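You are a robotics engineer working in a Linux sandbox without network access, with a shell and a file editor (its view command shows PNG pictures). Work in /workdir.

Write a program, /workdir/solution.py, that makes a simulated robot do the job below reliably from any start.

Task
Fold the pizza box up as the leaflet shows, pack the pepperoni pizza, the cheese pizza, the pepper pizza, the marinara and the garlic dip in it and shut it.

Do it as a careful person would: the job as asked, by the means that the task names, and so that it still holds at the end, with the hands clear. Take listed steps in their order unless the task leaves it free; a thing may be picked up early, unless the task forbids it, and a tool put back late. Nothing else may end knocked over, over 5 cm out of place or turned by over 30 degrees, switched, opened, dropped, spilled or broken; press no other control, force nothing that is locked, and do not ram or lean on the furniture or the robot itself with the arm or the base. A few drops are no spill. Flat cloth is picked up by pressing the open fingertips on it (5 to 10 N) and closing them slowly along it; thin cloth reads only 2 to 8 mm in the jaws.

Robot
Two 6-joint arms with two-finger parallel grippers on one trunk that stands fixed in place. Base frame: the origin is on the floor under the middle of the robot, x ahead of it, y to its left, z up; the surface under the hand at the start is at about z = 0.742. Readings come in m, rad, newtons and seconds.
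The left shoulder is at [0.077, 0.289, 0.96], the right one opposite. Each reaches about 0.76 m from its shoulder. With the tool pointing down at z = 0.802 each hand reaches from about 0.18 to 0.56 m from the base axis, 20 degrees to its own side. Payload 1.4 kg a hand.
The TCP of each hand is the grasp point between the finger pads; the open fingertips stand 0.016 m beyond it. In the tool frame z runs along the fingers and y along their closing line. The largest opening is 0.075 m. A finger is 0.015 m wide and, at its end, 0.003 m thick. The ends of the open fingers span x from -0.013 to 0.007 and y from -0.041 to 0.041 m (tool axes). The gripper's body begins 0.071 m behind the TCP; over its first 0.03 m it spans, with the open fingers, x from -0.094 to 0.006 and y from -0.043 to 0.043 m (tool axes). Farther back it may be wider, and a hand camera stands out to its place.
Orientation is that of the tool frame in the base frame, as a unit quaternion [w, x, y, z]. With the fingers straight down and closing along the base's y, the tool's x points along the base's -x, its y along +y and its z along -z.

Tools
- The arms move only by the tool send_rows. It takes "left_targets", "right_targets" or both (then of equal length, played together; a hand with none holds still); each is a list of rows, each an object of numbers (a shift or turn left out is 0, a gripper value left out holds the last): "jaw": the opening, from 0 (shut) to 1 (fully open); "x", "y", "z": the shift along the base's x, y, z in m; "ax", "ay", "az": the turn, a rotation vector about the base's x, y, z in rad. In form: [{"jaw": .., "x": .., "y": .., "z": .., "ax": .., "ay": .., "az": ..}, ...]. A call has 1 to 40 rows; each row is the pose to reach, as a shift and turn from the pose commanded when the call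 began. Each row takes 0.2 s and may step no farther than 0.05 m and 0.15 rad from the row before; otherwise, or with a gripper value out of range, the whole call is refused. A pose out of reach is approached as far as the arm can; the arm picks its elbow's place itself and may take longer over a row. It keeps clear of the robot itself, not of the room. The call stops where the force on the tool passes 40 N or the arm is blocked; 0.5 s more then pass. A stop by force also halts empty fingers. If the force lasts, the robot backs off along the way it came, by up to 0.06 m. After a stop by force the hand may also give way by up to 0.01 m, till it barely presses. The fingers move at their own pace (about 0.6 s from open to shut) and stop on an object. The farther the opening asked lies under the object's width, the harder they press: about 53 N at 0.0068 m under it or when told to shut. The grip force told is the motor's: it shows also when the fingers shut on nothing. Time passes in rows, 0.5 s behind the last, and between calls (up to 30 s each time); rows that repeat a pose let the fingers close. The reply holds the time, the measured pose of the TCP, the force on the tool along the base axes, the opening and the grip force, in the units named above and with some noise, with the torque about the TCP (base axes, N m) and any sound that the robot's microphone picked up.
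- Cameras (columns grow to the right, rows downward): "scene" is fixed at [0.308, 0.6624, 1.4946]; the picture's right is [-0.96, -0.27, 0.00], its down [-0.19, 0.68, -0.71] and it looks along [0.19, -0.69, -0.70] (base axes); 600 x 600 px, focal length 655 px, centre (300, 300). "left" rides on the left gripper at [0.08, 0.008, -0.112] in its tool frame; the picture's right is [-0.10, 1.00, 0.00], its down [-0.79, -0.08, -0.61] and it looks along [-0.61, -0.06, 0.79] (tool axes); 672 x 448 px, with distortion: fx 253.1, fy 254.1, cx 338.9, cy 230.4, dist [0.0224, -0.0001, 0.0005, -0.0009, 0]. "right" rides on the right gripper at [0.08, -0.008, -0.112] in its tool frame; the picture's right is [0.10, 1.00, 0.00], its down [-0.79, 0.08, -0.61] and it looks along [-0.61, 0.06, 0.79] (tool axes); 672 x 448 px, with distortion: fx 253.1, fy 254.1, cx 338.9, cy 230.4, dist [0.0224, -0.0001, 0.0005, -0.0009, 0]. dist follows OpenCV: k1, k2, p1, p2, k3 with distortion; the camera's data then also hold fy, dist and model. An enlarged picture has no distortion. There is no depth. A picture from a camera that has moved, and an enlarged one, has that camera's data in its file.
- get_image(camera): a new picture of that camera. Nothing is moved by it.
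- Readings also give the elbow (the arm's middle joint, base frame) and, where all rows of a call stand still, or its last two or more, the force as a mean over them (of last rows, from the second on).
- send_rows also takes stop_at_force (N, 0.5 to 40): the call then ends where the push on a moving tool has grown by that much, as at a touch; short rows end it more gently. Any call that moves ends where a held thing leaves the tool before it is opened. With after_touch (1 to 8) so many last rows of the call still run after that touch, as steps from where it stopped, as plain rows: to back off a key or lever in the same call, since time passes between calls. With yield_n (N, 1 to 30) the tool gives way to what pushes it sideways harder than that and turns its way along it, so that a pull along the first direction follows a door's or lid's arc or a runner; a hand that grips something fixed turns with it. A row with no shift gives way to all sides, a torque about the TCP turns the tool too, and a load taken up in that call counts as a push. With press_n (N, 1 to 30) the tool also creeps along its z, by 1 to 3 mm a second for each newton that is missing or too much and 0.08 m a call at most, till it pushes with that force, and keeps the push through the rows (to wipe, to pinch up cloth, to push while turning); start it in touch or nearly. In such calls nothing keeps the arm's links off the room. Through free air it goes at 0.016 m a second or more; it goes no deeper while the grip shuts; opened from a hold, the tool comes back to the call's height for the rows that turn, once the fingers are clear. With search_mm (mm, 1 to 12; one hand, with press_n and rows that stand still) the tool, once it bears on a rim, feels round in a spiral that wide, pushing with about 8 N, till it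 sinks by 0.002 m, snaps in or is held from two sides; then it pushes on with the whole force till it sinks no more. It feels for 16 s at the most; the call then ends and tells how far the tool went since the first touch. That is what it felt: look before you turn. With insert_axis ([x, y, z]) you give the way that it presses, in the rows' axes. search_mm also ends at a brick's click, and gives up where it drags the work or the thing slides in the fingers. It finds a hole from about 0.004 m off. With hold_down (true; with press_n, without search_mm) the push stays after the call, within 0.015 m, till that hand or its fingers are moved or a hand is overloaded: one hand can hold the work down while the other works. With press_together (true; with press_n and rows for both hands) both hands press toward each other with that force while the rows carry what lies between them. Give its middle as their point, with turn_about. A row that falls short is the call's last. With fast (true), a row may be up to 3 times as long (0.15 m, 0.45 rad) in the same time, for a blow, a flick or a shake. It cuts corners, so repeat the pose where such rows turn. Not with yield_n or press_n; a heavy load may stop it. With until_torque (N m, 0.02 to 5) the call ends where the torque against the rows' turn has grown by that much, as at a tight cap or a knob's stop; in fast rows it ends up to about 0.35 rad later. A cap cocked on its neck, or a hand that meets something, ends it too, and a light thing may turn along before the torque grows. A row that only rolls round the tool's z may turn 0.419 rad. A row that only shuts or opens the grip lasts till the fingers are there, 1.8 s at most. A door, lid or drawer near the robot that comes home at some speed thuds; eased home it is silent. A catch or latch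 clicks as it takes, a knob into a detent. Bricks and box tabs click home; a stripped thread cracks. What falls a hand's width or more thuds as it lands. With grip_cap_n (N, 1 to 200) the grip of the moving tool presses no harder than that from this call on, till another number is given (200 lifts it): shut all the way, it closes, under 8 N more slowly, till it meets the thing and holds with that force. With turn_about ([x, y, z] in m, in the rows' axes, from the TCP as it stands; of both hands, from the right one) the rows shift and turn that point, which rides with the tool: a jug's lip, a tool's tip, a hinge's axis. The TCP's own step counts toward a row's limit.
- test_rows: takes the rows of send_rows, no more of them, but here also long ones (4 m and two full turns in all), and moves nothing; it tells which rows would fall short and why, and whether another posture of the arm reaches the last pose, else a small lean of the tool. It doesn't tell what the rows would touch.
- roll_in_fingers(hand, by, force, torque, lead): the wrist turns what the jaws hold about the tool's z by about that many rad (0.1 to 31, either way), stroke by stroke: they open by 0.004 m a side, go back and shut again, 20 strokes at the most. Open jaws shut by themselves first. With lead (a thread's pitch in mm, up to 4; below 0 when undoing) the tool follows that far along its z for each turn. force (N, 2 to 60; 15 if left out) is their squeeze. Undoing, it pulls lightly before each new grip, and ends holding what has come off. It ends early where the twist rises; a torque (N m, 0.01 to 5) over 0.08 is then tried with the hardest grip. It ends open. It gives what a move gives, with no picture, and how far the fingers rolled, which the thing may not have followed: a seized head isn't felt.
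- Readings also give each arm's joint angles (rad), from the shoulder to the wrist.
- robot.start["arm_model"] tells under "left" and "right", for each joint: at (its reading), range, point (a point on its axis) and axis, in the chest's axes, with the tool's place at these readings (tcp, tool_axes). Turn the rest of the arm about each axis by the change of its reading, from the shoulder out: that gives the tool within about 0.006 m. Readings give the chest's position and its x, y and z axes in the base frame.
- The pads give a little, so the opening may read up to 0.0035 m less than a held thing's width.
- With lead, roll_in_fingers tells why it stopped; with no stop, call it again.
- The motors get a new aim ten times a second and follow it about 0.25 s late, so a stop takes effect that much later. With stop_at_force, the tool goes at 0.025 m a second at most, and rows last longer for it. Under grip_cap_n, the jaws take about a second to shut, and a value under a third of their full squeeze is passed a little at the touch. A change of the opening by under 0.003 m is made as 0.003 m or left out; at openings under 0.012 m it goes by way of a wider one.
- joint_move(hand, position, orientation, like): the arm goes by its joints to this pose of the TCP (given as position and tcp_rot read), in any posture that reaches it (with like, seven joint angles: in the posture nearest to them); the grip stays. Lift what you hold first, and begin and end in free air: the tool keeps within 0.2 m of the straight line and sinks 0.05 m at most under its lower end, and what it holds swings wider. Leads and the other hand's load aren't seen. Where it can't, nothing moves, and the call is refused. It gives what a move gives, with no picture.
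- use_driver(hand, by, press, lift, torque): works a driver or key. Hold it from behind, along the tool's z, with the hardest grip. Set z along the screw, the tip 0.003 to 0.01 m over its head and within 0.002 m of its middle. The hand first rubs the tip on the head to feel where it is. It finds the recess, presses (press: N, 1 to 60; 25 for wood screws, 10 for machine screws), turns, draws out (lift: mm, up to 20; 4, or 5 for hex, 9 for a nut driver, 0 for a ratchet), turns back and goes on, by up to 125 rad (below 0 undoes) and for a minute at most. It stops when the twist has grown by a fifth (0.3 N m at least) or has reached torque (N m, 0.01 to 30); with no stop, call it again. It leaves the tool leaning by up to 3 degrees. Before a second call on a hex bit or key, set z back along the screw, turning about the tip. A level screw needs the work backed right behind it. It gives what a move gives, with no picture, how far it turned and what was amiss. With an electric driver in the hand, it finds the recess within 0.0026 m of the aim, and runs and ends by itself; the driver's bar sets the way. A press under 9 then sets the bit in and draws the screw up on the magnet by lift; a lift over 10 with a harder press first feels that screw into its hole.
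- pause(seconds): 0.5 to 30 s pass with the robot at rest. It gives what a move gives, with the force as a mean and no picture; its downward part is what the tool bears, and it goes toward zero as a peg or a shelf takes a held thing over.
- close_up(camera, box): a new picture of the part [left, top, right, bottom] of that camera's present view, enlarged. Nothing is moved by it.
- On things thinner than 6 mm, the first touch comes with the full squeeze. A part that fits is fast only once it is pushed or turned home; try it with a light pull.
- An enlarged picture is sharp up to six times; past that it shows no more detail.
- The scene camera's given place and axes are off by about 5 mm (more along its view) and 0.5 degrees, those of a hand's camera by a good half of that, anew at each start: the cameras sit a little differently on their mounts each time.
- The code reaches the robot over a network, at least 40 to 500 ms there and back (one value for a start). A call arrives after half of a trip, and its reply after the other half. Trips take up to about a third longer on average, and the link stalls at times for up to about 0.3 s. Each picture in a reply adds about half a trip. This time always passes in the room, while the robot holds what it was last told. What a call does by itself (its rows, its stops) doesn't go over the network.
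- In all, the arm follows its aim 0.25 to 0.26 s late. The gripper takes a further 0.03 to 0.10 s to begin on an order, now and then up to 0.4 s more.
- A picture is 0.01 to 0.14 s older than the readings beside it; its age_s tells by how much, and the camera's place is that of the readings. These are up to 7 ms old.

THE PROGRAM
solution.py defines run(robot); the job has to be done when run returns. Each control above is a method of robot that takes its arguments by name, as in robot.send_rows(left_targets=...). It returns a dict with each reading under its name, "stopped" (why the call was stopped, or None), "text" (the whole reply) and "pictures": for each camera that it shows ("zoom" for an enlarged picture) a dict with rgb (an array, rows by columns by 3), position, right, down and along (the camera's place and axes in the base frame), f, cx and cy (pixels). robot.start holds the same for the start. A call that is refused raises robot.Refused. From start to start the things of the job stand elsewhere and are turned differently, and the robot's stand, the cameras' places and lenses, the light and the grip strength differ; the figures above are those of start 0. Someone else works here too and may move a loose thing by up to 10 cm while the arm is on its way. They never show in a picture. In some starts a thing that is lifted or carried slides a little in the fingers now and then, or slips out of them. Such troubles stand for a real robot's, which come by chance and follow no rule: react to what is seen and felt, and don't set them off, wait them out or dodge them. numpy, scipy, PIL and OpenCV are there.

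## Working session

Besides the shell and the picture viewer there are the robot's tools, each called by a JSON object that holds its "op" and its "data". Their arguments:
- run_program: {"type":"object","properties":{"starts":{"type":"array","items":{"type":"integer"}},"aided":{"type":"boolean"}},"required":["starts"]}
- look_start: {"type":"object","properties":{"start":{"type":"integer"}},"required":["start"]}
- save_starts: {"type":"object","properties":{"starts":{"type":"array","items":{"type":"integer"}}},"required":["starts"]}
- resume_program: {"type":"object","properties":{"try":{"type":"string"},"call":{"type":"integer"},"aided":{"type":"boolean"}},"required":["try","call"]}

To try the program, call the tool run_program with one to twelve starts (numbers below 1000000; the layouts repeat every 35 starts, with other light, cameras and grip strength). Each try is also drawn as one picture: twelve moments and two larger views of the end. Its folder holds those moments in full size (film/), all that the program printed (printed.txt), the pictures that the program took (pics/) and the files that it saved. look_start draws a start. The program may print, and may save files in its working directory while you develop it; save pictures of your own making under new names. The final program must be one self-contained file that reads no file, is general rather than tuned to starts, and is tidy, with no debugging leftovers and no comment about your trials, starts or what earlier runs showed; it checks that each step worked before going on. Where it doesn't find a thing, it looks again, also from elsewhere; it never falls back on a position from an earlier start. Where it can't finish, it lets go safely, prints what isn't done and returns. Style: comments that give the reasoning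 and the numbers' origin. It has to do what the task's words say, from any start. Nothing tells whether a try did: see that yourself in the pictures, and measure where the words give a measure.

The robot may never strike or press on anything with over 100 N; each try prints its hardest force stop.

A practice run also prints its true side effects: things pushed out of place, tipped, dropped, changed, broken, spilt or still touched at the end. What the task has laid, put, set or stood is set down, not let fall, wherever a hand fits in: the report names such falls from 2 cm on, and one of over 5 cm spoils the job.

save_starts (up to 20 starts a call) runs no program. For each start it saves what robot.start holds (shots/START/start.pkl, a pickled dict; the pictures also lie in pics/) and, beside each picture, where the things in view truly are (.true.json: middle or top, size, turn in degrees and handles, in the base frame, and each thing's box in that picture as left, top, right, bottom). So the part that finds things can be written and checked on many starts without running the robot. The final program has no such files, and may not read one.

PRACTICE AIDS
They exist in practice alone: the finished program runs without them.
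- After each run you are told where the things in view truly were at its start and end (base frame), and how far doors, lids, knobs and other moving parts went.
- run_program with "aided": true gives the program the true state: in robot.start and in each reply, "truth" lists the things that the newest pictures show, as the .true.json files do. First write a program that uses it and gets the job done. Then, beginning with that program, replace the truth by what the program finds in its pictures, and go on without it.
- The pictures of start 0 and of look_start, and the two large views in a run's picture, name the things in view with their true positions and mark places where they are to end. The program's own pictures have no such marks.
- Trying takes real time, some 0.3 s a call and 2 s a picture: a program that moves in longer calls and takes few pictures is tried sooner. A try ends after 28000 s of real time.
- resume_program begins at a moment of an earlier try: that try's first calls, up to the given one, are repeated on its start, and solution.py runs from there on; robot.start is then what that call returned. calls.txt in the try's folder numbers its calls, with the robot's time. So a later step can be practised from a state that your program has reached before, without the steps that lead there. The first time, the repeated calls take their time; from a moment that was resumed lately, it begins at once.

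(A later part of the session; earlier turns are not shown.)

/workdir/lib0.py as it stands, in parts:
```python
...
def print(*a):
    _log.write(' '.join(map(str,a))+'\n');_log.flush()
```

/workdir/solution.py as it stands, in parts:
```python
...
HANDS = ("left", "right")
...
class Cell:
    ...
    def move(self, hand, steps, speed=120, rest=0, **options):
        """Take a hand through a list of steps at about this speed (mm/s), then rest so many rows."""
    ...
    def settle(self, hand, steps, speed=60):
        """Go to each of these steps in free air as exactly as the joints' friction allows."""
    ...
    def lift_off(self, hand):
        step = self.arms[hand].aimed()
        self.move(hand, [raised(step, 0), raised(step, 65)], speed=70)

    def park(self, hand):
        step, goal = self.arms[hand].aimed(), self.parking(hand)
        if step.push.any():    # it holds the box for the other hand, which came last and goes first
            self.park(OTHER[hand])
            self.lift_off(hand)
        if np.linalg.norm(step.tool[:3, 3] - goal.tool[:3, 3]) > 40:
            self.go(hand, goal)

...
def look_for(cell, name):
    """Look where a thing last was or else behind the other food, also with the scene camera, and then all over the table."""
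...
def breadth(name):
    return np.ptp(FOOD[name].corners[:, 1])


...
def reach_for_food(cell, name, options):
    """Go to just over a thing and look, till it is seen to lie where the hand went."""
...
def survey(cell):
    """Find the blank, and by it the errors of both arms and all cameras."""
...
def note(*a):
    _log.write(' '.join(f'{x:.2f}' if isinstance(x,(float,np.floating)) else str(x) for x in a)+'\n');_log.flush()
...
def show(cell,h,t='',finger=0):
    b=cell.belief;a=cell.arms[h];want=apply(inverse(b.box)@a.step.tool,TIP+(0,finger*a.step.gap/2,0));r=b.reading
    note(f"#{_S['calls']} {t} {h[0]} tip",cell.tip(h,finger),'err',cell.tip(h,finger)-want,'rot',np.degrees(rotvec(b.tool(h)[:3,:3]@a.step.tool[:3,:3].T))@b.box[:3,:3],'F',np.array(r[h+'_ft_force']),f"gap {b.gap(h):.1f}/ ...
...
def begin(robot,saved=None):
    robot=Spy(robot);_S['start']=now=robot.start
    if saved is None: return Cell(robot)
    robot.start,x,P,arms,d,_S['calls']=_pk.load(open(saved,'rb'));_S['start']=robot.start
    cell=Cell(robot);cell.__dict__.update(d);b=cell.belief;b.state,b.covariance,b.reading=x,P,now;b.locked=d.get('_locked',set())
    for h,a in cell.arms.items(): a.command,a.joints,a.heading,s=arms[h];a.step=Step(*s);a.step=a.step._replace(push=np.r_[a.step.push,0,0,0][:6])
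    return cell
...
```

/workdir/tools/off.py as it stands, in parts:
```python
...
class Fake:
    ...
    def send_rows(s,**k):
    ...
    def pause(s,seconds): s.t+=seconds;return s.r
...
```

```bash
cd /workdir && awk '/food 704l/{f=1} /snap 719/{exit} f' runs/083_start35/log.txt | sed -e 's/  */ /g' | cut -c1-260; sed -n 314,470p src/08_motion.py; cat src/dev.py
```

```text
 food 704l cheese0.99 garlic1.12 marinar1.12 peppero1.07
chose right 0.0 pack_path (180 15 0) None
 food 712r cheese0.87d(1 5 -5) garlic1.12 peppero1.07d(-0 -1 6)
#717 around r tip [ 11.1 235. 20.6] err [ 3. 5.9 14.6] rot [ 1.7 -0.9 -0.5] F [ 0.3 0.9 -0.1] gap 61.6/0.0 
#718 held r tip [ 10. 231.9 14.2] err [1.9 2.8 8.3] rot [ 0.6 -0.5 -0.2] F [-0.4 -1.5 0.3] gap 36.7/1.5 
    def go(self, hand, goal):
        """Take a hand through free air, along its joints, leaning the arm back as far as is needed."""
        arm, belief = self.arms[hand], self.belief
        first, last = (arm.chain.within(joints, 0.03, 27) for joints in (arm.joints, belief.joints_for(hand, goal.tool)))

        def way(lift, spread):
            swerve = np.radians([-spread, -lift, 0, 0, 0, 0])
            corners = [first, first + swerve * (0, 1, 1, 1, 1, 1), (first + last) / 2 + swerve,
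                       last + swerve * (0, 1, 1, 1, 1, 1), last]
            path = [joints for a, b in zip(corners, corners[1:])
                    for joints in np.linspace(a, b, 1 + int(np.ceil(np.linalg.norm((b - a) * (2, 2, 2, 1, 1, 1)) / 0.1)))[1:]]
            return [[goal._replace(tool=belief.tool_at(hand, joints), folds={}) for joints in [first, *path]]]

        options = [(0.1 * (lift + spread), partial(way, lift, spread)) for lift in (0, 6, 12, 20, 30, 42) for spread in (0, 20)]
        _, make = Planner(self, hand).best(options, wanted=15, gather=sum)
        if make is None:
            raise Trouble(f"the {hand} arm finds no way")
        self.move(hand, make()[0][-4:0:-3][::-1] + [goal], rest=1)
        arm.amend(1 if np.abs(arm.error()).max() > np.radians(1) else 0.3)

    def parking(self, hand):
        side = 1 if hand == "left" else -1
        return fingers_at(np.eye(4), (330, side * 380, self.TABLE_GUESS + 170), ry(-15), gap=40)

    def lift_off(self, hand):
        step = self.arms[hand].aimed()
        self.move(hand, [raised(step, 0), raised(step, 65)], speed=70)

    def park(self, hand):
        step, goal = self.arms[hand].aimed(), self.parking(hand)
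        if step.push.any():    # it holds the box for the other hand, which came last and goes first
            self.park(OTHER[hand])
            self.lift_off(hand)
        if np.linalg.norm(step.tool[:3, 3] - goal.tool[:3, 3]) > 40:
            self.go(hand, goal)

    def let_go(self):
        """After trouble, hands that are down at the work ease off, open up, back away and rise over the walls, the holding one last."""
        for hand in sorted(HANDS, key=lambda hand: hand != self.last_moved):
            step = Step(self.belief.tool(hand), min(self.belief.gap(hand) + 25 * self.arms[hand].step.squeeze, OPEN))
            back, table = drawn_back(step, 60), self.belief["box"][2]
            if apply(step.tool, TIP)[2] < table + 120:
                with contextlib.suppress(Trouble):
                    self.move(hand, [step, back], speed=50)
                    self.move(hand, [raised(back, max(table + 80 - apply(back.tool, TIP)[2], 0))], speed=50)

    def hold_path(self, spot, bearing, lean, heading, work):
        """Shut fingers pin this spot of the box to the table, while the other hand takes the steps of its work."""
        step = fingers_at(self.belief.box, spot, rz(bearing) @ ry(-lean) @ rz(heading), push=(0, 0, -20))
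        height = apply(self.belief.box, spot)[2] + CARD / 2 - apply(step.tool, hand_points(0))[:, 2].min()
        step = step._replace(tool=raised(step, height).tool)
        return [raised(step, 65)], [raised(step, 0), step], [step._replace(folds=other.folds) for other in work]

    def choose_hold(self, hand, spots, parts, limit):
        """The cost and the best way to pin the box down, clear of the other hand's path."""
        belief, work = self.belief, [step for part in parts for step in part[::-4]]
        frames = panel_poses(belief.angles)
        level = [name for name, frame in frames.items()
                 if np.abs(apply(frame, [(x, y, 0) for x, y in PANELS[name][3]])[:, 2]).max() < 6]
        spots = [apply(frames[name], (*spot, 0)) for spot in spots for name in level if outside(name, np.array(spot)) < 0]
        options = [(lean / 20, partial(self.hold_path, spot, bearing, lean, heading, work)) for spot, bearing, lean, heading
                   in itertools.product(spots, range(-150, 151, 30), (15, 30, 45, 58), range(-180, 180, 45))]
        planner = Planner(self, hand, level, [belief.joints_for(OTHER[hand], step.tool) for step in work])
        return planner.best(options, 10, limit=limit)

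    def choose(self, options, touching=(), hands=HANDS, held=(), limit=TOO_TIGHT):
        """The cost, hand and path that are best, the other hand being parked or holding the box down.

        The options are in one list for both hands or in a list for each.
        """
        best = np.inf, None, None, None
        for hand in hands:
            parked = self.belief.joints_for(OTHER[hand], self.parking(OTHER[hand]).tool)
            cost, make = Planner(self, hand, touching, [parked]).best(options[hand] if hand in options else options, limit=limit)
            more, hold = self.choose_hold(OTHER[hand], held, make(), limit - cost) if held and make else (0, None)
            if cost + more < limit:
                limit, best = cost + more, (cost + more, hand, make, hold)
        return best

    def reach_for(self, options, touching=(), hands=HANDS, held=()):
        """Go to the start of the best path and look. Gives the hand and the function that makes the path."""
        unmoved = False
        for _ in range(4):
            cost, hand, make, hold = self.choose(options, touching, hands, held)
            if make is None:
                raise Trouble("no arm can get there")
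            note('chose',hand,f'{cost:.1f}',make.func.__name__,brief(make.args[1:]),hold and hold.args[0])    # DEV
            place, other = self.belief["box"][:2], OTHER[hand]
            self.park(hand if hold else other)
            there = not hold or self.arrive(other, hold()[0][0], place, unmoved)
            if hold and there:
                self.move(other, hold()[1], speed=50)
            if there and self.arrive(hand, make()[0][0], place, unmoved):
                return hand, make
            self.belief.box_may_slide(8)
            self.inspect(hand)
            unmoved = np.linalg.norm(self.belief["box"][:2] - place) < 8
        raise Trouble("the box doesn't stay in its place")

    def arrive(self, hand, step, place, lenient):
        """Go to a step near the box, and tell whether the box is still in its place.

        The arm's errors change with its posture, so a box that hasn't moved can seem a centimetre off.
        """
        self.go(hand, step)
        self.belief.box_may_slide(2)
        if not self.belief.see_box(self.picture(hand), 0.6):
            return lenient
        return np.linalg.norm(self.belief["box"][:2] - place) < (16 if lenient else 8)

    def check_pinch(self, hand):
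        if not 1 < self.belief.gap(hand) < 9:
            raise Trouble(f"the {hand} hand has missed the card")

    def wait(self, seconds):
        while seconds > 0:
            self.call("pause", seconds=float(np.clip(seconds, 0.5, 30)))
            seconds -= 30

    def picture(self, camera):
        return View(camera, self.robot.get_image(camera=camera)["pictures"][camera])

    def close_up(self, point, radius):
        """The scene camera's enlarged picture of a ball round a point."""
        scene = self.scene
        local = apply(inverse(scene.stated), point)
        half = min(scene.focal[0] * radius / local[2], scene.size[0] / 2)
        middle = np.clip(scene.project(local), half, scene.size - half)
        box = [int(value) for value in (*(middle - half), *(middle + half))]
        return View("scene", self.robot.close_up(camera="scene", box=box)["pictures"]["zoom"])

    def view_of(self, hand, point, distance, heading):
        """A hand camera's picture of a point, from as steeply above as the arm allows."""
        # The point is to show in the half of the picture that the gripper leaves free.
        camera, sight, options = (80, 0, -112), ry(-24)[:, 2], []
        distances = (distance, distance + 50, distance + 100) if self.lost else (distance,)
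        for twist, bearing, lean, distance in itertools.product(range(-90, 91, 30), range(-180, 180, 45), (5, 18, 32, 48), distances):
            rotation = leaning(bearing, lean) @ rz(twist) @ DOWN
            step = Step(pose(point - rotation @ (distance * sight + camera), rotation), OPEN)
            slant = np.degrees(np.arccos(-rotation[2] @ sight))
            if slant < 58:
                options.append((slant / 9.5 + abs(twist - heading) / 20, just([step])))
        _, make = Planner(self, hand).best(options, wanted=20, limit=300)
        if make is None:
            raise Trouble(f"the {hand} hand finds no place to look from")
        self.go(hand, make()[0][0])
        return self.picture(hand)

    def inspect(self, hand):
        """Look at the box from one place after another, till all its creases are known."""
        belief = self.belief
        for _ in range(2):
            seen = False
            for heading in (90, 0, -60, 40):
                self.park(OTHER[hand])
                points = belief.edges({})
                if seen:

# ======================= development only =======================
import pickle as _pk, os as _os, time as _time
np.set_printoptions(precision=1,suppress=True,linewidth=220)
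_log=open('log.txt','w'); _S={'n':0,'calls':0,'truth':{},'cell':None}
def note(*a):
    _log.write(' '.join(f'{x:.2f}' if isinstance(x,(float,np.floating)) else str(x) for x in a)+'\n');_log.flush()
_N={'left side':'left','right side':'right','front wall':'front','wall top':'top','inner wall':'inner','back wall':'back','left lid wing':'left flap','right lid wing':'right flap','front flap':'lip','lid flap':'lip'}
def _sh(n): return {'left':'L','right':'R'}.get(n,''.join(w[0] for w in n.split()) if ' ' in n else n)
class Spy:
    def __init__(s,r): s._r=r; s.start=r.start; s.Refused=r.Refused; s._t(r.start)
    def _t(s,r):
        _S['truth']={_N.get(n:=x['name'].replace('pizza box ',''),n):x for x in r.get('truth',[])}
    def __getattr__(s,n):
        def f(**k):
            r=getattr(s._r,n)(**k);_S['calls']+=1;s._t(r)
            for l in r['text'].split('\n'):
                if any(w in l for w in('sound','click','heard','thud','left the','slip','reach','stopped')): note('  TEXT',l)
            return r
        return f
def truth(full=False):
    T=_S['truth'];b=T.get('pizza box')
    now={_sh(k):(f"{v['now']:.0f}" if abs(v['now'])>2.5 else '0') for k,v in sorted(T.items()) if 'now' in v}
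    if b: now['box']='(%.0f %.0f %.0f y%.0f t%.0f)'%(*np.array(b['centre'])*1000,b['yaw']+90,b['tilt'])
    old=_S.setdefault('told',{});out=' '.join(f'{k}={v}' for k,v in now.items() if old.get(k,'0')!=v or(full and v!='0'));old.update(now)
    return 'T '+out if out else ''
def est(b): return f"E {b['box'][[0,1,2,5]]} "+' '.join(f'{_sh(k)}={b[k]:.0f}'+'?'*(k in b.vague()) for k in sorted(CREASES) if abs(b[k])>2.5)
def show(cell,h,t='',finger=0):
    b=cell.belief;a=cell.arms[h];want=apply(inverse(b.box)@a.step.tool,TIP+(0,finger*a.step.gap/2,0));r=b.reading
    note(f"#{_S['calls']} {t} {h[0]} tip",cell.tip(h,finger),'err',cell.tip(h,finger)-want,'rot',np.degrees(rotvec(b.tool(h)[:3,:3]@a.step.tool[:3,:3].T))@b.box[:3,:3],'F',np.array(r[h+'_ft_force']),f"gap {b.gap(h):.1f}/{r[h+'_finger_force']:.1f}",truth())
def tell_fit(self,view):
    _S['q'].append(f'{self.share:.2f}'+','.join(map(_sh,self.doubted[:3])))
    im=view.rgb[...,::-1].copy();l=self.outline(view,np.arange(len(EDGE_POINT)),self.robot_solids(view.camera))
    for p,s in zip(l.pixels,self.support(view,l)): cv2.circle(im,(int(p[0]*8),int(p[1]*8)),7,(255,0,0) if s>.5 else (0,0,255),-1,cv2.LINE_AA,3)
    cv2.imwrite(f"fit_{_S['calls']:03}_{view.camera}.jpg",im)
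_see=Belief.see_box
def _see_box(self,view,*a):
    n=f"{_S['calls']:03}_{view.camera}";_S['q']=[]
    pre=(self.state.copy(),self.covariance.copy(),{k:v for k,v in self.reading.items() if k!='pictures'})
    _pk.dump((pre,{k:v for k,v in view.__dict__.items() if k!='tree'},_S['truth'],{k:v for k,v in _S['start'].items() if k!='pictures'}),open(f'look_{n}.pkl','wb'))
    ok=_see(self,view,*a)
    e,t=errs(self) if ok else "LOST",truth()
    if e or t or len(_S['q'])>1 or self.share<.85: note(f"  look {n} q={'/'.join(_S['q'])}",e,t)
    return ok
Belief.see_box=_see_box
def snap(cell,p=(0,0,20),r=130,cam='scene'):
    v=cell.close_up(apply(cell.belief.box,p),r) if cam=='scene' else cell.picture(cam)
    cv2.imwrite(f"snap_{_S['calls']:03}.jpg",v.rgb[...,::-1]);note('  snap',_S['calls'],truth())
def mark(cell,name):
    cell.belief.reading=cell.robot.pause(seconds=.5)
    d={k:v for k,v in cell.__dict__.items() if k not in('robot','belief','arms','scene')};d['_locked']=cell.belief.locked
    _pk.dump((_S['start'],cell.belief.state,cell.belief.covariance,{h:(a.command,a.joints,a.heading,tuple(a.step)) for h,a in cell.arms.items()},d,_S['calls']),open(f'mark_{name}.pkl','wb'))
    note('MARK',name,'call',_S['calls'],'t',cell.belief.reading['time'])
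def begin(robot,saved=None):
    robot=Spy(robot);_S['start']=now=robot.start
    if saved is None: return Cell(robot)
    robot.start,x,P,arms,d,_S['calls']=_pk.load(open(saved,'rb'));_S['start']=robot.start
    cell=Cell(robot);cell.__dict__.update(d);b=cell.belief;b.state,b.covariance,b.reading=x,P,now;b.locked=d.get('_locked',set())
    for h,a in cell.arms.items(): a.command,a.joints,a.heading,s=arms[h];a.step=Step(*s);a.step=a.step._replace(push=np.r_[a.step.push,0,0,0][:6])
    return cell
def zoomtip(cell,h,box=(270,140,410,233)):
    im=cell.robot.close_up(camera=h,box=list(box))['pictures']['zoom']['rgb'];cv2.imwrite(f"snap_{_S['calls']:03}.jpg",np.asarray(im)[...,::-1])
def brief(a):
    if isinstance(a,dict): return '{'+' '.join(f'{_sh(k)}:{brief(v)}' for k,v in a.items())+'}'
    if isinstance(a,(tuple,list)): return '('+' '.join(map(brief,a))+')'
    if isinstance(a,np.ndarray): return brief(list(a[:3,3] if len(a)==4 and a.ndim>1 else 100*a[:,2] if a.ndim>1 else a))
    return f'{a:.0f}' if isinstance(a,(float,np.floating)) else str(a)[:30]
def guarded(f):
    def run(robot):
        try: f(robot)
        except Exception:
            import traceback;note(traceback.format_exc()[-700:])
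    return run
def errs(b):
    T=_S['truth'];out=[f"{_sh(k)}={b[k]:.0f}{'?'*(k in b.vague())}"+(f"({T[k]['now']:.0f})" if k in T else '') for k in CREASES if k in b.vague() or k in T and abs(b[k]-T[k]['now'])>3.5]
    if 'pizza box' in T:
        t=T['pizza box'];d=b['box'][[0,1,2,5]]-[*np.array(t['centre'])*1000,t['yaw']+90]
        if np.abs(d-_S.get('d',0)).max()>2.5: out.append(f'dbox={d}');_S['d']=d
    elif not T: return est(b)
    return 'E '+' '.join(out) if out else ''
def play(robot,first=0,last=99,saved=None):
    cell=begin(robot,saved)
    if not saved: survey(cell);mark(cell,'0')
    for i,job in list(enumerate(jobs(cell)))[first:last]:
        insist(cell,job);mark(cell,str(i+1))
    return cell

F={'rough':0}
def tell_food(n,fits): F[n]=fits
def keep(cell,view):
    b=cell.belief
    pre=(b.state.copy(),b.covariance.copy(),{k:v for k,v in b.reading.items() if k!='pictures'})
    _pk.dump((pre,{k:v for k,v in view.__dict__.items() if k!='tree'},_S['truth'],{k:v for k,v in _S['start'].items() if k!='pictures'}),open(f"food_{_S['calls']:03}_{view.camera}.pkl",'wb'))
_nf=note_food
def note_food(cell,view,*a):
    keep(cell,view);r=_nf(cell,view,*a);T=_S['truth'];out=[];cv2.imwrite(f"food_{_S['calls']:03}.jpg",view.rgb[...,::-1])
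    for n in sorted(r):
        s=n[:7].strip()+'%.2f'%max(f[0] for f in F[n])
        if n in T:
            c=np.array(T[n]['centre'])*1000-(0,0,T[n]['size'][2]*500);d=cell.food[n][:3,3]-c
            if n in cell.packed and 'pizza box' in T:
                t=T['pizza box'];q=apply(inverse(pose(np.array(t['centre'])*1000,rz(t['yaw']+90))),c);d=cell.packed[n][:3,3]-q
                if np.abs(q-_S.get(n,0)).max()>2: s+=f"@{brief(q)}y{T[n]['yaw']-t['yaw']-90:.0f}";_S[n]=q
            if np.abs(d).max()>3.5: s+='d'+brief(d)
        out.append(s)
    note(f"  food {_S['calls']}{view.camera[0]}",*out);return r
```

```bash
cd /workdir && cat mk && cp exp.py exp_full.py && cat > exp.py <<'E'
@guarded
def run(robot):
    cell=begin(robot);survey(cell)
    for name,profiles in (("pepper pizza",["slow"]*6+["rows"]*4+["fast"]*6),("cheese pizza",["slow"]*3+["deep"]+["slow"]*2)):
        try:
            look_for(cell,name)
            options=[(abs(s-35),partial(pack_path,cell,name,t,s,0)) for t in (0,180) for s in (15,25,35)]
            hand,make=reach_for_food(cell,name,options)
        except Trouble as e:
            note('no',e);continue
        near,(around,held),carry,_=make()
        cell.settle(hand,near[1:]);cell.move(hand,[around],speed=50,rest=1);show(cell,hand,'around')
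        for p in profiles:
            out=[]
            def jaw(gs,cap=6):
                r=cell.robot._r.send_rows(**{hand+'_targets':[{'jaw':g/75} for g in gs]},grip_cap_n=cap);cell.belief.reading=r
                out.append('%.1f/%.1f%s'%(r[hand+'_finger_gap']*1000,r[hand+'_finger_force'],'S' if r['stopped'] else ''))
            if p=='slow':
                jaw([44.4]*3);jaw([41.2]*2);jaw([38.0]*2)
            if p=='deep':
                jaw([44.4]*3);jaw([41.2]*2);jaw([38.0]*2);jaw([34.9]*2,20)
            if p=='rows': jaw([50.8,50.8,47.6,44.4,44.4,41.2,41.2,38,38,38])
            if p=='fast': jaw([37.5]*9)
            r=cell.robot._r.pause(seconds=2);out.append('p%.1f/%.1f'%(r[hand+'_finger_gap']*1000,r[hand+'_finger_force']))
            jaw([62]*3)
            note(p,*out)
        cell.lift_off(hand)
    for h in HANDS: cell.park(h)
E
ls src/exp.py exp.py 2>&1; ./mk; python3 - <<'E'
import sys; sys.path.insert(0,'/workdir')
import os; os.chdir('/tmp')
import solution as S
print({n:S.breadth(n) for n in S.FOOD})
E
```

```text
#!/bin/bash
# mk exp.py : builds a development solution.py
cd /workdir; cat src/[0-9]*.py src/dev.py ${1:-exp.py} > solution.py; python3 -c "import ast;ast.parse(open('solution.py').read())"
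ls: cannot access 'src/exp.py': No such file or directory
exp.py
{'pepper pizza': np.int64(42), 'cheese pizza': np.int64(42), 'pepperoni pizza': np.int64(42), 'garlic dip': np.float64(45.0), 'marinara': np.float64(45.0)}
```

{"op": "run_program", "data": {"starts": [35,50], "aided": true}}

```text
start 35: the program ran to its end; ended at 232 s after 99 calls; force stops 0; side effects: none; picture: runs/084_start35/film.png
truly, at the start (base frame, m): pizza box middle [0.313, -0.191, 0.741], turned -96.0 degrees; pepperoni pizza middle [0.594, 0.025, 0.757], turned -93.0 degrees; pizza box inside top [0.315, -0.191, 0.743], turned -96.0 degrees; cheese pizza middle [0.521, 0.03, 0.757], turned -91.0 degrees; pepper pizza middle [0.447, 0.034, 0.757], turned -94.0 degrees; marinara middle [0.377, 0.079, 0.758], turned -94.0 degrees; garlic dip middle [0.372, -0.001, 0.758], turned -94.0 degrees; pizza box right side middle [0.302, -0.306, 0.741], turned to 0.0 degrees (shut 90.0, open 0.0); pizza box back wall middle [0.414, -0.201, 0.741], turned to -0.0 degrees (shut 90.0, open 0.0); wooden serving board middle [0.48, 0.032, 0.744], turned -94.0 degrees; pizza box left side middle [0.325, -0.075, 0.741], turned to 0.0 degrees (shut 90.0, open 0.0); pizza box front wall middle [0.213, -0.18, 0.741], turned to -0.0 degrees (shut 90.0, open 0.0); pizza box right back ear middle [0.402, -0.316, 0.741], turned to 0.0 degrees (shut 90.0, open 0.0); orange t-shirt middle [0.44, 0.286, 0.766], its own corners (two of the hem, then the upper outer ends) [[0.457, 0.229, 0.745], [0.414, 0.259, 0.741], [0.474, 0.292, 0.741], [0.295, 0.299, 0.747]], the middle of its top edge [0.406, 0.329, 0.741], 20% lying open; pizza box left front ear middle [0.223, -0.065,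 0.741], turned to -0.0 degrees (shut 90.0, open 0.0); pizza box right front ear middle [0.2, -0.296, 0.741], turned to -0.0 degrees (shut 90.0, open 0.0)
truly, at the end (base frame, m): pizza box middle [0.313, -0.191, 0.741], turned -96.0 degrees; pepperoni pizza middle [0.601, 0.025, 0.757], turned -93.0 degrees; pizza box inside top [0.315, -0.191, 0.743], turned -96.0 degrees; cheese pizza middle [0.527, 0.029, 0.757], turned -91.0 degrees; pepper pizza middle [0.441, 0.037, 0.757], turned -94.0 degrees; marinara middle [0.383, 0.078, 0.758], turned -94.0 degrees; garlic dip middle [0.378, -0.001, 0.758], turned -94.0 degrees; folded orange t-shirt middle [0.339, -0.475, 0.771], turned -94.0 degrees; pizza box right side middle [0.302, -0.306, 0.741], turned to 0.0 degrees (shut 90.0, open 0.0); folded orange t-shirt middle [0.336, -0.483, 0.75], turned -97.0 degrees; pizza box right back ear middle [0.402, -0.316, 0.741], turned to 0.0 degrees (shut 90.0, open 0.0); orange t-shirt middle [0.44, 0.286, 0.766], its own corners (two of the hem, then the upper outer ends) [[0.457, 0.229, 0.745], [0.414, 0.259, 0.741], [0.474, 0.292, 0.741], [0.295, 0.299, 0.747]], the middle of its top edge [0.406, 0.329, 0.741], 20% lying open; pizza box right front ear middle [0.2, -0.296, 0.741], turned to -0.0 degrees (shut 90.0, open 0.0); pizza box right lid wing middle [0.502, -0.316, 0.741], turned to 0.0 degrees (shut 90.0, open 0.0); pizza box back wall middle [0.414, -0.201, 0.741], turned to -0.0 degrees (shut 90.0, open 0.0); pizza box front wall middle [0.213, -0.18, 0.741], turned to -0.0 degrees (shut 90.0, open 0.0)
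truly, parts that move: pizza box right side turns from 90 (shut) to 0 (open) degrees: 0 at the start, 0 to 0 on the way, 0 at the end; pizza box back wall turns from 90 (shut) to 0 (open) degrees: -0 at the start, -0 to -0 on the way, -0 at the end; pizza box left side turns from 90 (shut) to 0 (open) degrees: 0 at the start, 0 to 0 on the way, 0 at the end; pizza box front wall turns from 90 (shut) to 0 (open) degrees: -0 at the start, -0 to -0 on the way, -0 at the end; pizza box right back ear turns from 90 (shut) to 0 (open) degrees: 0 at the start, 0 to 0 on the way, 0 at the end; pizza box left front ear turns from 90 (shut) to 0 (open) degrees: -0 at the start, -0 to -0 on the way, -0 at the end; pizza box right front ear turns from 90 (shut) to 0 (open) degrees: -0 at the start, -0 to -0 on the way, -0 at the end; pizza box right lid wing turns from 90 (shut) to 0 (open) degrees: 0 at the start, 0 to 0 on the way, 0 at the end

start 50: the program ran to its end; ended at 246 s after 99 calls; force stops 0; side effects: pz pepper broken; picture: runs/084_start50/film.png
truly, at the start (base frame, m): pizza box middle [0.465, -0.183, 0.738], turned -87.0 degrees; pepperoni pizza middle [0.61, 0.11, 0.754], turned -83.0 degrees; pizza box inside top [0.467, -0.183, 0.74], turned -87.0 degrees; cheese pizza middle [0.537, 0.102, 0.754], turned -81.0 degrees; pepper pizza middle [0.463, 0.094, 0.754], turned -84.0 degrees; marinara middle [0.387, 0.126, 0.755], turned -84.0 degrees; garlic dip middle [0.396, 0.046, 0.755], turned -84.0 degrees; pizza box inner wall middle [0.308, -0.191, 0.738], turned to 0.0 degrees (shut 90.0, open 0.0); pizza box left front ear middle [0.357, -0.073, 0.738], turned to -0.0 degrees (shut 90.0, open 0.0); orange t-shirt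 middle [0.373, 0.33, 0.763], its own corners (two of the hem, then the upper outer ends) [[0.402, 0.278, 0.743], [0.353, 0.298, 0.739], [0.405, 0.343, 0.738], [0.228, 0.313, 0.744]], the middle of its top edge [0.331, 0.365, 0.739], 20% lying open; pizza box wall top middle [0.336, -0.19, 0.738], turned to -0.0 degrees (shut 90.0, open 0.0); pizza box front wall middle [0.364, -0.188, 0.738], turned to -0.0 degrees (shut 90.0, open 0.0); wooden serving board middle [0.496, 0.097, 0.741], turned -84.0 degrees; pizza box left side middle [0.459, -0.067, 0.738], turned to 0.0 degrees (shut 90.0, open 0.0); pizza box right front ear middle [0.368, -0.304, 0.738], turned to -0.0 degrees (shut 90.0, open 0.0); yo-yo middle [0.591, 0.238, 0.753], turned -84.0 degrees
truly, at the end (base frame, m): pizza box middle [0.465, -0.183, 0.738], turned -87.0 degrees; pepperoni pizza middle [0.61, 0.11, 0.754], turned -83.0 degrees; pizza box inside top [0.467, -0.183, 0.74], turned -87.0 degrees; cheese pizza middle [0.537, 0.102, 0.754], turned -81.0 degrees; pepper pizza middle [0.461, 0.095, 0.754], turned -84.0 degrees; marinara middle [0.387, 0.126, 0.755], turned -84.0 degrees; garlic dip middle [0.396, 0.046, 0.755], turned -84.0 degrees; orange t-shirt middle [0.373, 0.33, 0.763], its own corners (two of the hem, then the upper outer ends) [[0.402, 0.278, 0.743], [0.353, 0.298, 0.739], [0.405, 0.343, 0.738], [0.228, 0.313, 0.744]], the middle of its top edge [0.331, 0.365, 0.739], 20% lying open; folded orange t-shirt middle [0.429, -0.436, 0.768], turned -83.0 degrees; pizza box right front ear middle [0.368, -0.304, 0.738], turned to -0.0 degrees (shut 90.0, open 0.0); folded orange t-shirt middle [0.428, -0.444, 0.747], turned -85.0 degrees; pizza box right side middle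 [0.471, -0.299, 0.738], turned to 0.0 degrees (shut 90.0, open 0.0); pizza box inner wall middle [0.308, -0.191, 0.738], turned to 0.0 degrees (shut 90.0, open 0.0); pizza box wall top middle [0.336, -0.19, 0.738], turned to -0.0 degrees (shut 90.0, open 0.0); pizza box front wall middle [0.364, -0.188, 0.738], turned to -0.0 degrees (shut 90.0, open 0.0); crayons middle [0.57, 0.342, 0.747], turned -78.0 degrees
truly, parts that move: pizza box inner wall turns from 90 (shut) to 0 (open) degrees: 0 at the start, 0 to 0 on the way, 0 at the end; pizza box left front ear turns from 90 (shut) to 0 (open) degrees: -0 at the start, -0 to -0 on the way, -0 at the end; pizza box wall top turns from 90 (shut) to 0 (open) degrees: -0 at the start, -0 to -0 on the way, -0 at the end; pizza box front wall turns from 90 (shut) to 0 (open) degrees: -0 at the start, -0 to -0 on the way, -0 at the end; pizza box left side turns from 90 (shut) to 0 (open) degrees: 0 at the start, 0 to 0 on the way, 0 at the end; pizza box right front ear turns from 90 (shut) to 0 (open) degrees: -0 at the start, -0 to -0 on the way, -0 at the end; pizza box right side turns from 90 (shut) to 0 (open) degrees: 0 at the start, 0 to 0 on the way, 0 at the end; pizza box right back ear turns from 90 (shut) to 0 (open) degrees: 0 at the start, 0 to 0 on the way, 0 at the end
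```

```bash
cd /workdir && for d in runs/084*; do echo $d; grep -v "look\|food\|MARK" $d/log.txt | sed -e 's/  */ /g' | cut -c1-150; done
```

```text
runs/084_start35
chose right 20.0 pack_path (180 15 0) None
#34 around r tip [109.6 235.8 14.4] err [-1.1 0. 0.1] rot [-0.1 0.1 0.1] F [-0.4 -0.1 0.6] gap 61.9/0.1 
slow 45.8/0.0 40.3/1.1 38.1/1.8 p38.1/1.5 61.9/0.1
slow 45.8/0.1 39.9/0.0 38.1/1.2 p38.1/1.4 61.9/0.1
slow 44.1/0.0 40.9/0.0 38.1/1.7 p38.1/0.6 62.3/0.1
slow 44.4/0.1 41.3/0.1 36.4/2.5 p36.4/2.4 62.3/0.1
slow 44.4/0.0 41.3/0.2 36.4/3.2 p36.4/2.5 62.3/0.1
slow 44.4/0.0 41.3/0.2 36.4/2.2 p36.4/2.8 62.3/0.1
rows 37.4/1.2 p37.4/1.3 61.6/0.1
rows 32.2/9.0 p38.1/1.4 61.9/0.1
rows 37.4/1.9 p37.4/1.5 62.3/0.0
rows 38.1/0.1 p38.1/0.8 62.3/0.0
fast 36.4/1.8 p36.4/2.3 62.3/0.0
fast 36.4/1.9 p36.4/1.9 62.3/0.1
fast 36.4/2.1 p36.4/2.2 62.3/0.1
fast 36.4/1.7 p36.4/2.1 62.3/0.0
fast 36.4/2.0 p36.4/1.9 61.6/0.0
fast 37.8/1.4 p37.8/1.5 61.9/0.0
no no arm can get at the cheese pizza
runs/084_start50
chose right 0.0 pack_path (180 35 0) None
#34 around r tip [ 13. 279.6 22.9] err [0.4 2. 6. ] rot [ 0.5 -0.4 -0. ] F [-0.4 0.5 0.1] gap 61.9/0.1 
slow 45.9/0.1 40.1/1.5 38.4/0.2S p37.7/0.6 61.9/0.1
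slow 45.9/0.1 39.8/0.2 37.1/1.1 p37.1/0.4 62.2/0.0
slow 44.2/0.1 41.1/0.0 38.4/0.0 p38.4/1.4 62.6/0.1
slow 44.5/0.2 41.5/0.0 36.0/0.9 p39.1/0.0 61.9/0.0
slow 44.5/0.0 40.5/0.0 37.1/1.1 p37.1/1.1 61.9/0.1
slow 45.9/0.1 39.8/0.1 37.1/1.1 p37.1/1.0 62.2/0.0
rows 37.4/0.7 p37.4/0.7 62.6/0.0
rows 39.4/0.1 p39.4/0.1 62.6/0.0
rows 39.4/0.1 p39.4/0.0 62.6/0.0
rows 37.7/1.0 p37.7/1.3 61.9/0.0
fast 35.7/2.3 p35.7/1.7 61.9/0.1
fast 36.0/1.4 p36.0/2.0 61.9/0.1
fast 35.7/2.0 p35.7/1.2 61.9/0.1
fast 37.1/1.3 p37.1/1.6 61.9/0.1
fast 36.0/1.8 p36.0/1.5 61.9/0.0
fast 35.7/1.6 p35.7/2.0 61.9/0.1
no no arm can get at the cheese pizza
```

```bash
cd /workdir; cat > exp.py <<'E'
@guarded
def run(robot):
    cell=begin(robot);survey(cell)
    for name,p in (("pepper pizza","shut3"),("cheese pizza","nocap"),("pepperoni pizza","pos3")):
        try:
            look_for(cell,name)
            options=[(abs(s-35),partial(pack_path,cell,name,t,s,0)) for t in (0,180) for s in (15,25,35,45)]
            options=[(d,partial(lambda m,*a:m()[:2],m,0,m.args[2:])) for d,m in options]
            hand,make=reach_for_food(cell,name,options)
        except Trouble as e:
            note('no',e);continue
        near,(around,held)=make()
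        cell.settle(hand,near[1:]);cell.move(hand,[around],speed=50,rest=1);show(cell,hand,'around')
        out=[]
        for _ in range(14):
            def jaw(gs,cap,tell=True):
                r=cell.robot._r.send_rows(**{hand+'_targets':[{'jaw':g/75} for g in gs]},grip_cap_n=cap);cell.belief.reading=r
                if tell: out.append('%.1f/%.1f%s'%(r[hand+'_finger_gap']*1000,r[hand+'_finger_force'],'S' if r['stopped'] else ''))
            if p=='shut3': jaw([0]*9,3)
            if p=='pos3': jaw([36]*9,3)
            if p=='nocap': jaw([44.6]*2,200,0);jaw([41.3]*2,200);jaw([38]*2,200)
            r=cell.robot._r.pause(seconds=3);out.append('p%.1f/%.1f |'%(r[hand+'_finger_gap']*1000,r[hand+'_finger_force']))
            jaw([62]*3,200,0)
        note(p,*out)
        cell.lift_off(hand)
    for h in HANDS: cell.park(h)
E
./mk
```

```text
(no output)
```

{"op": "run_program", "data": {"starts": [50,36,47], "aided": true}}

```text
start 50: the program ran to its end; ended at 370 s after 154 calls; force stops 0; side effects: none; picture: runs/085_start50/film.png
truly, at the start (base frame, m): pizza box middle [0.465, -0.183, 0.738], turned -87.0 degrees; pepperoni pizza middle [0.61, 0.11, 0.754], turned -83.0 degrees; pizza box inside top [0.467, -0.183, 0.74], turned -87.0 degrees; cheese pizza middle [0.537, 0.102, 0.754], turned -81.0 degrees; pepper pizza middle [0.463, 0.094, 0.754], turned -84.0 degrees; marinara middle [0.387, 0.126, 0.755], turned -84.0 degrees; garlic dip middle [0.396, 0.046, 0.755], turned -84.0 degrees; pizza box inner wall middle [0.308, -0.191, 0.738], turned to 0.0 degrees (shut 90.0, open 0.0); pizza box left front ear middle [0.357, -0.073, 0.738], turned to -0.0 degrees (shut 90.0, open 0.0); orange t-shirt middle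 [0.373, 0.33, 0.763], its own corners (two of the hem, then the upper outer ends) [[0.402, 0.278, 0.743], [0.353, 0.298, 0.739], [0.405, 0.343, 0.738], [0.228, 0.313, 0.744]], the middle of its top edge [0.331, 0.365, 0.739], 20% lying open; pizza box wall top middle [0.336, -0.19, 0.738], turned to -0.0 degrees (shut 90.0, open 0.0); pizza box front wall middle [0.364, -0.188, 0.738], turned to -0.0 degrees (shut 90.0, open 0.0); wooden serving board middle [0.496, 0.097, 0.741], turned -84.0 degrees; pizza box left side middle [0.459, -0.067, 0.738], turned to 0.0 degrees (shut 90.0, open 0.0); pizza box right front ear middle [0.368, -0.304, 0.738], turned to -0.0 degrees (shut 90.0, open 0.0); yo-yo middle [0.591, 0.238, 0.753], turned -84.0 degrees
truly, at the end (base frame, m): pizza box middle [0.465, -0.183, 0.738], turned -87.0 degrees; pepperoni pizza middle [0.61, 0.11, 0.754], turned -83.0 degrees; pizza box inside top [0.467, -0.183, 0.74], turned -87.0 degrees; cheese pizza middle [0.535, 0.097, 0.754], turned -82.0 degrees; pepper pizza middle [0.461, 0.091, 0.754], turned -84.0 degrees; marinara middle [0.387, 0.126, 0.755], turned -84.0 degrees; garlic dip middle [0.396, 0.046, 0.755], turned -84.0 degrees; orange t-shirt middle [0.373, 0.33, 0.763], its own corners (two of the hem, then the upper outer ends) [[0.402, 0.278, 0.743], [0.353, 0.298, 0.739], [0.405, 0.343, 0.738], [0.228, 0.313, 0.744]], the middle of its top edge [0.331, 0.365, 0.739], 20% lying open; folded orange t-shirt middle [0.429, -0.436, 0.768], turned -83.0 degrees; pizza box right front ear middle [0.368, -0.304, 0.738], turned to -0.0 degrees (shut 90.0, open 0.0); folded orange t-shirt middle [0.428, -0.444, 0.747], turned -85.0 degrees; pizza box right side middle [0.471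, -0.299, 0.738], turned to 0.0 degrees (shut 90.0, open 0.0); pizza box inner wall middle [0.308, -0.191, 0.738], turned to 0.0 degrees (shut 90.0, open 0.0); pizza box wall top middle [0.336, -0.19, 0.738], turned to -0.0 degrees (shut 90.0, open 0.0); pizza box front wall middle [0.364, -0.188, 0.738], turned to -0.0 degrees (shut 90.0, open 0.0); crayons middle [0.57, 0.342, 0.747], turned -78.0 degrees
truly, parts that move: pizza box inner wall turns from 90 (shut) to 0 (open) degrees: 0 at the start, 0 to 0 on the way, 0 at the end; pizza box left front ear turns from 90 (shut) to 0 (open) degrees: -0 at the start, -0 to -0 on the way, -0 at the end; pizza box wall top turns from 90 (shut) to 0 (open) degrees: -0 at the start, -0 to -0 on the way, -0 at the end; pizza box front wall turns from 90 (shut) to 0 (open) degrees: -0 at the start, -0 to -0 on the way, -0 at the end; pizza box left side turns from 90 (shut) to 0 (open) degrees: 0 at the start, 0 to 0 on the way, 0 at the end; pizza box right front ear turns from 90 (shut) to 0 (open) degrees: -0 at the start, -0 to -0 on the way, -0 at the end; pizza box right side turns from 90 (shut) to 0 (open) degrees: 0 at the start, 0 to 0 on the way, 0 at the end; pizza box right back ear turns from 90 (shut) to 0 (open) degrees: 0 at the start, 0 to 0 on the way, 0 at the end

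start 36: the program ran to its end; ended at 473 s after 206 calls; force stops 0; side effects: pz pepperoni broken; picture: runs/085_start36/film.png
truly, at the start (base frame, m): pizza box middle [0.388, -0.152, 0.75], turned -93.0 degrees; pepperoni pizza middle [0.556, 0.12, 0.766], turned -90.0 degrees; pizza box inside top [0.389, -0.152, 0.751], turned -93.0 degrees; cheese pizza middle [0.482, 0.121, 0.766], turned -88.0 degrees; pepper pizza middle [0.408, 0.122, 0.766], turned -91.0 degrees; marinara middle [0.337, 0.164, 0.767], turned -91.0 degrees; garlic dip middle [0.335, 0.084, 0.767], turned -91.0 degrees; pizza box front wall middle [0.287, -0.147, 0.75], turned to -0.0 degrees (shut 90.0, open 0.0); pizza box wall top middle [0.259, -0.146, 0.75], turned to -0.0 degrees (shut 90.0, open 0.0); pizza box left front ear middle [0.291, -0.031, 0.75], turned to -0.0 degrees (shut 90.0, open 0.0); pizza box inner wall middle [0.231, -0.144, 0.75], turned to 0.0 degrees (shut 90.0, open 0.0); pizza box left side middle [0.394, -0.036, 0.75], turned to 0.0 degrees (shut 90.0, open 0.0); pizza box right front ear middle [0.28, -0.263, 0.75], turned to -0.0 degrees (shut 90.0, open 0.0); pizza box right side middle [0.382, -0.268, 0.75], turned to 0.0 degrees (shut 90.0, open 0.0); pizza box back wall middle [0.489, -0.157, 0.75], turned to -0.0 degrees (shut 90.0, open 0.0); pizza box left back ear middle [0.494, -0.041, 0.75], turned to 0.0 degrees (shut 90.0, open 0.0)
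truly, at the end (base frame, m): pizza box middle [0.388, -0.152, 0.75], turned -93.0 degrees; pepperoni pizza middle [0.539, 0.092, 0.766], turned -89.0 degrees; pizza box inside top [0.389, -0.152, 0.751], turned -93.0 degrees; cheese pizza middle [0.479, 0.12, 0.766], turned -89.0 degrees; pepper pizza middle [0.403, 0.119, 0.766], turned -92.0 degrees; marinara middle [0.337, 0.164, 0.767], turned -91.0 degrees; garlic dip middle [0.335, 0.084, 0.767], turned -91.0 degrees; folded orange t-shirt middle [0.308, -0.399, 0.779], turned -90.0 degrees; orange t-shirt middle [0.348, 0.368, 0.775], its own corners (two of the hem, then the upper outer ends) [[0.37, 0.313, 0.754], [0.324, 0.339, 0.75], [0.382, 0.377, 0.749], [0.202, 0.369, 0.755]], the middle of its top edge [0.31, 0.409, 0.75], 20% lying open; folded orange t-shirt middle [0.306, -0.407, 0.759], turned -92.0 degrees; pizza box right side middle [0.382, -0.268, 0.75], turned to 0.0 degrees (shut 90.0, open 0.0); pizza box right front ear middle [0.28, -0.263, 0.75], turned to -0.0 degrees (shut 90.0, open 0.0); pizza box right back ear middle [0.483, -0.273, 0.75], turned to 0.0 degrees (shut 90.0, open 0.0); prize tray middle [0.527, -0.395, 0.763], turned -91.0 degrees; crayons middle [0.545, 0.355, 0.758], turned -85.0 degrees; pizza box front wall middle [0.287, -0.147, 0.75], turned to -0.0 degrees (shut 90.0, open 0.0)
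truly, parts that move: pizza box front wall turns from 90 (shut) to 0 (open) degrees: -0 at the start, -0 to -0 on the way, -0 at the end; pizza box wall top turns from 90 (shut) to 0 (open) degrees: -0 at the start, -0 to -0 on the way, -0 at the end; pizza box left front ear turns from 90 (shut) to 0 (open) degrees: -0 at the start, -0 to -0 on the way, -0 at the end; pizza box inner wall turns from 90 (shut) to 0 (open) degrees: 0 at the start, 0 to 0 on the way, 0 at the end; pizza box left side turns from 90 (shut) to 0 (open) degrees: 0 at the start, 0 to 0 on the way, 0 at the end; pizza box right front ear turns from 90 (shut) to 0 (open) degrees: -0 at the start, -0 to -0 on the way, -0 at the end; pizza box right side turns from 90 (shut) to 0 (open) degrees: 0 at the start, 0 to 0 on the way, 0 at the end; pizza box back wall turns from 90 (shut) to 0 (open) degrees: -0 at the start, -0 to -0 on the way, -0 at the end

start 47: the program ran to its end; ended at 504 s after 209 calls; force stops 0; side effects: pz pepperoni broken; pz cheese broken; picture: runs/085_start47/film.png
truly, at the start (base frame, m): pizza box middle [0.35, -0.038, 0.748], turned -97.0 degrees; pepperoni pizza middle [0.585, 0.218, 0.764], turned -84.0 degrees; pizza box inside top [0.351, -0.038, 0.75], turned -97.0 degrees; cheese pizza middle [0.511, 0.211, 0.764], turned -82.0 degrees; pepper pizza middle [0.437, 0.204, 0.764], turned -85.0 degrees; marinara middle [0.362, 0.237, 0.765], turned -85.0 degrees; garlic dip middle [0.369, 0.157, 0.765], turned -85.0 degrees; pizza box front wall middle [0.249, -0.025, 0.748], turned to -0.0 degrees (shut 90.0, open 0.0); pizza box wall top middle [0.221, -0.022, 0.748], turned to -0.0 degrees (shut 90.0, open 0.0); pizza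 box inner wall middle [0.194, -0.018, 0.748], turned to -0.0 degrees (shut 90.0, open 0.0); pizza box right front ear middle [0.234, -0.14, 0.748], turned to -0.0 degrees (shut 90.0, open 0.0); pizza box left front ear middle [0.262, 0.09, 0.748], turned to -0.0 degrees (shut 90.0, open 0.0); pizza box right side middle [0.336, -0.153, 0.748], turned to 0.0 degrees (shut 90.0, open 0.0); pizza box left side middle [0.364, 0.078, 0.748], turned to 0.0 degrees (shut 90.0, open 0.0); pizza box back wall middle [0.45, -0.05, 0.748], turned to -0.0 degrees (shut 90.0, open 0.0); wooden serving board middle [0.47, 0.207, 0.751], turned -85.0 degrees
truly, at the end (base frame, m): pizza box middle [0.35, -0.038, 0.748], turned -97.0 degrees; pepperoni pizza middle [0.583, 0.215, 0.764], turned -83.0 degrees; pizza box inside top [0.351, -0.038, 0.75], turned -97.0 degrees; cheese pizza middle [0.519, 0.21, 0.764], turned -82.0 degrees; pepper pizza middle [0.443, 0.203, 0.764], turned -85.0 degrees; marinara middle [0.372, 0.238, 0.765], turned -84.0 degrees; garlic dip middle [0.379, 0.159, 0.765], turned -84.0 degrees; orange t-shirt middle [0.35, 0.442, 0.773], its own corners (two of the hem, then the upper outer ends) [[0.378, 0.389, 0.752], [0.329, 0.41, 0.748], [0.383, 0.454, 0.748], [0.205, 0.426, 0.754]], the middle of its top edge [0.308, 0.478, 0.748], 20% lying open; folded orange t-shirt middle [0.397, -0.325, 0.778], turned -83.0 degrees; folded orange t-shirt middle [0.395, -0.333, 0.757], turned -86.0 degrees; crayons middle [0.547, 0.451, 0.757], turned -79.0 degrees; wooden serving board middle [0.48, 0.208, 0.751], turned -85.0 degrees; yo-yo middle [0.567, 0.347, 0.763], turned -85.0 degrees; pizza box right side middle [0.336, -0.153, 0.748], turned to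 0.0 degrees (shut 90.0, open 0.0); pizza box right back ear middle [0.436, -0.165, 0.748], turned to 0.0 degrees (shut 90.0, open 0.0); pizza box right front ear middle [0.234, -0.14, 0.748], turned to -0.0 degrees (shut 90.0, open 0.0)
truly, parts that move: pizza box front wall turns from 90 (shut) to 0 (open) degrees: -0 at the start, -0 to -0 on the way, -0 at the end; pizza box wall top turns from 90 (shut) to 0 (open) degrees: -0 at the start, -0 to -0 on the way, -0 at the end; pizza box inner wall turns from 90 (shut) to 0 (open) degrees: -0 at the start, -0 to -0 on the way, -0 at the end; pizza box right front ear turns from 90 (shut) to 0 (open) degrees: -0 at the start, -0 to -0 on the way, -0 at the end; pizza box left front ear turns from 90 (shut) to 0 (open) degrees: -0 at the start, -0 to -0 on the way, -0 at the end; pizza box right side turns from 90 (shut) to 0 (open) degrees: 0 at the start, 0 to 0 on the way, 0 at the end; pizza box left side turns from 90 (shut) to 0 (open) degrees: 0 at the start, 0 to 0 on the way, 0 at the end; pizza box back wall turns from 90 (shut) to 0 (open) degrees: -0 at the start, -0 to -0 on the way, -0 at the end
```

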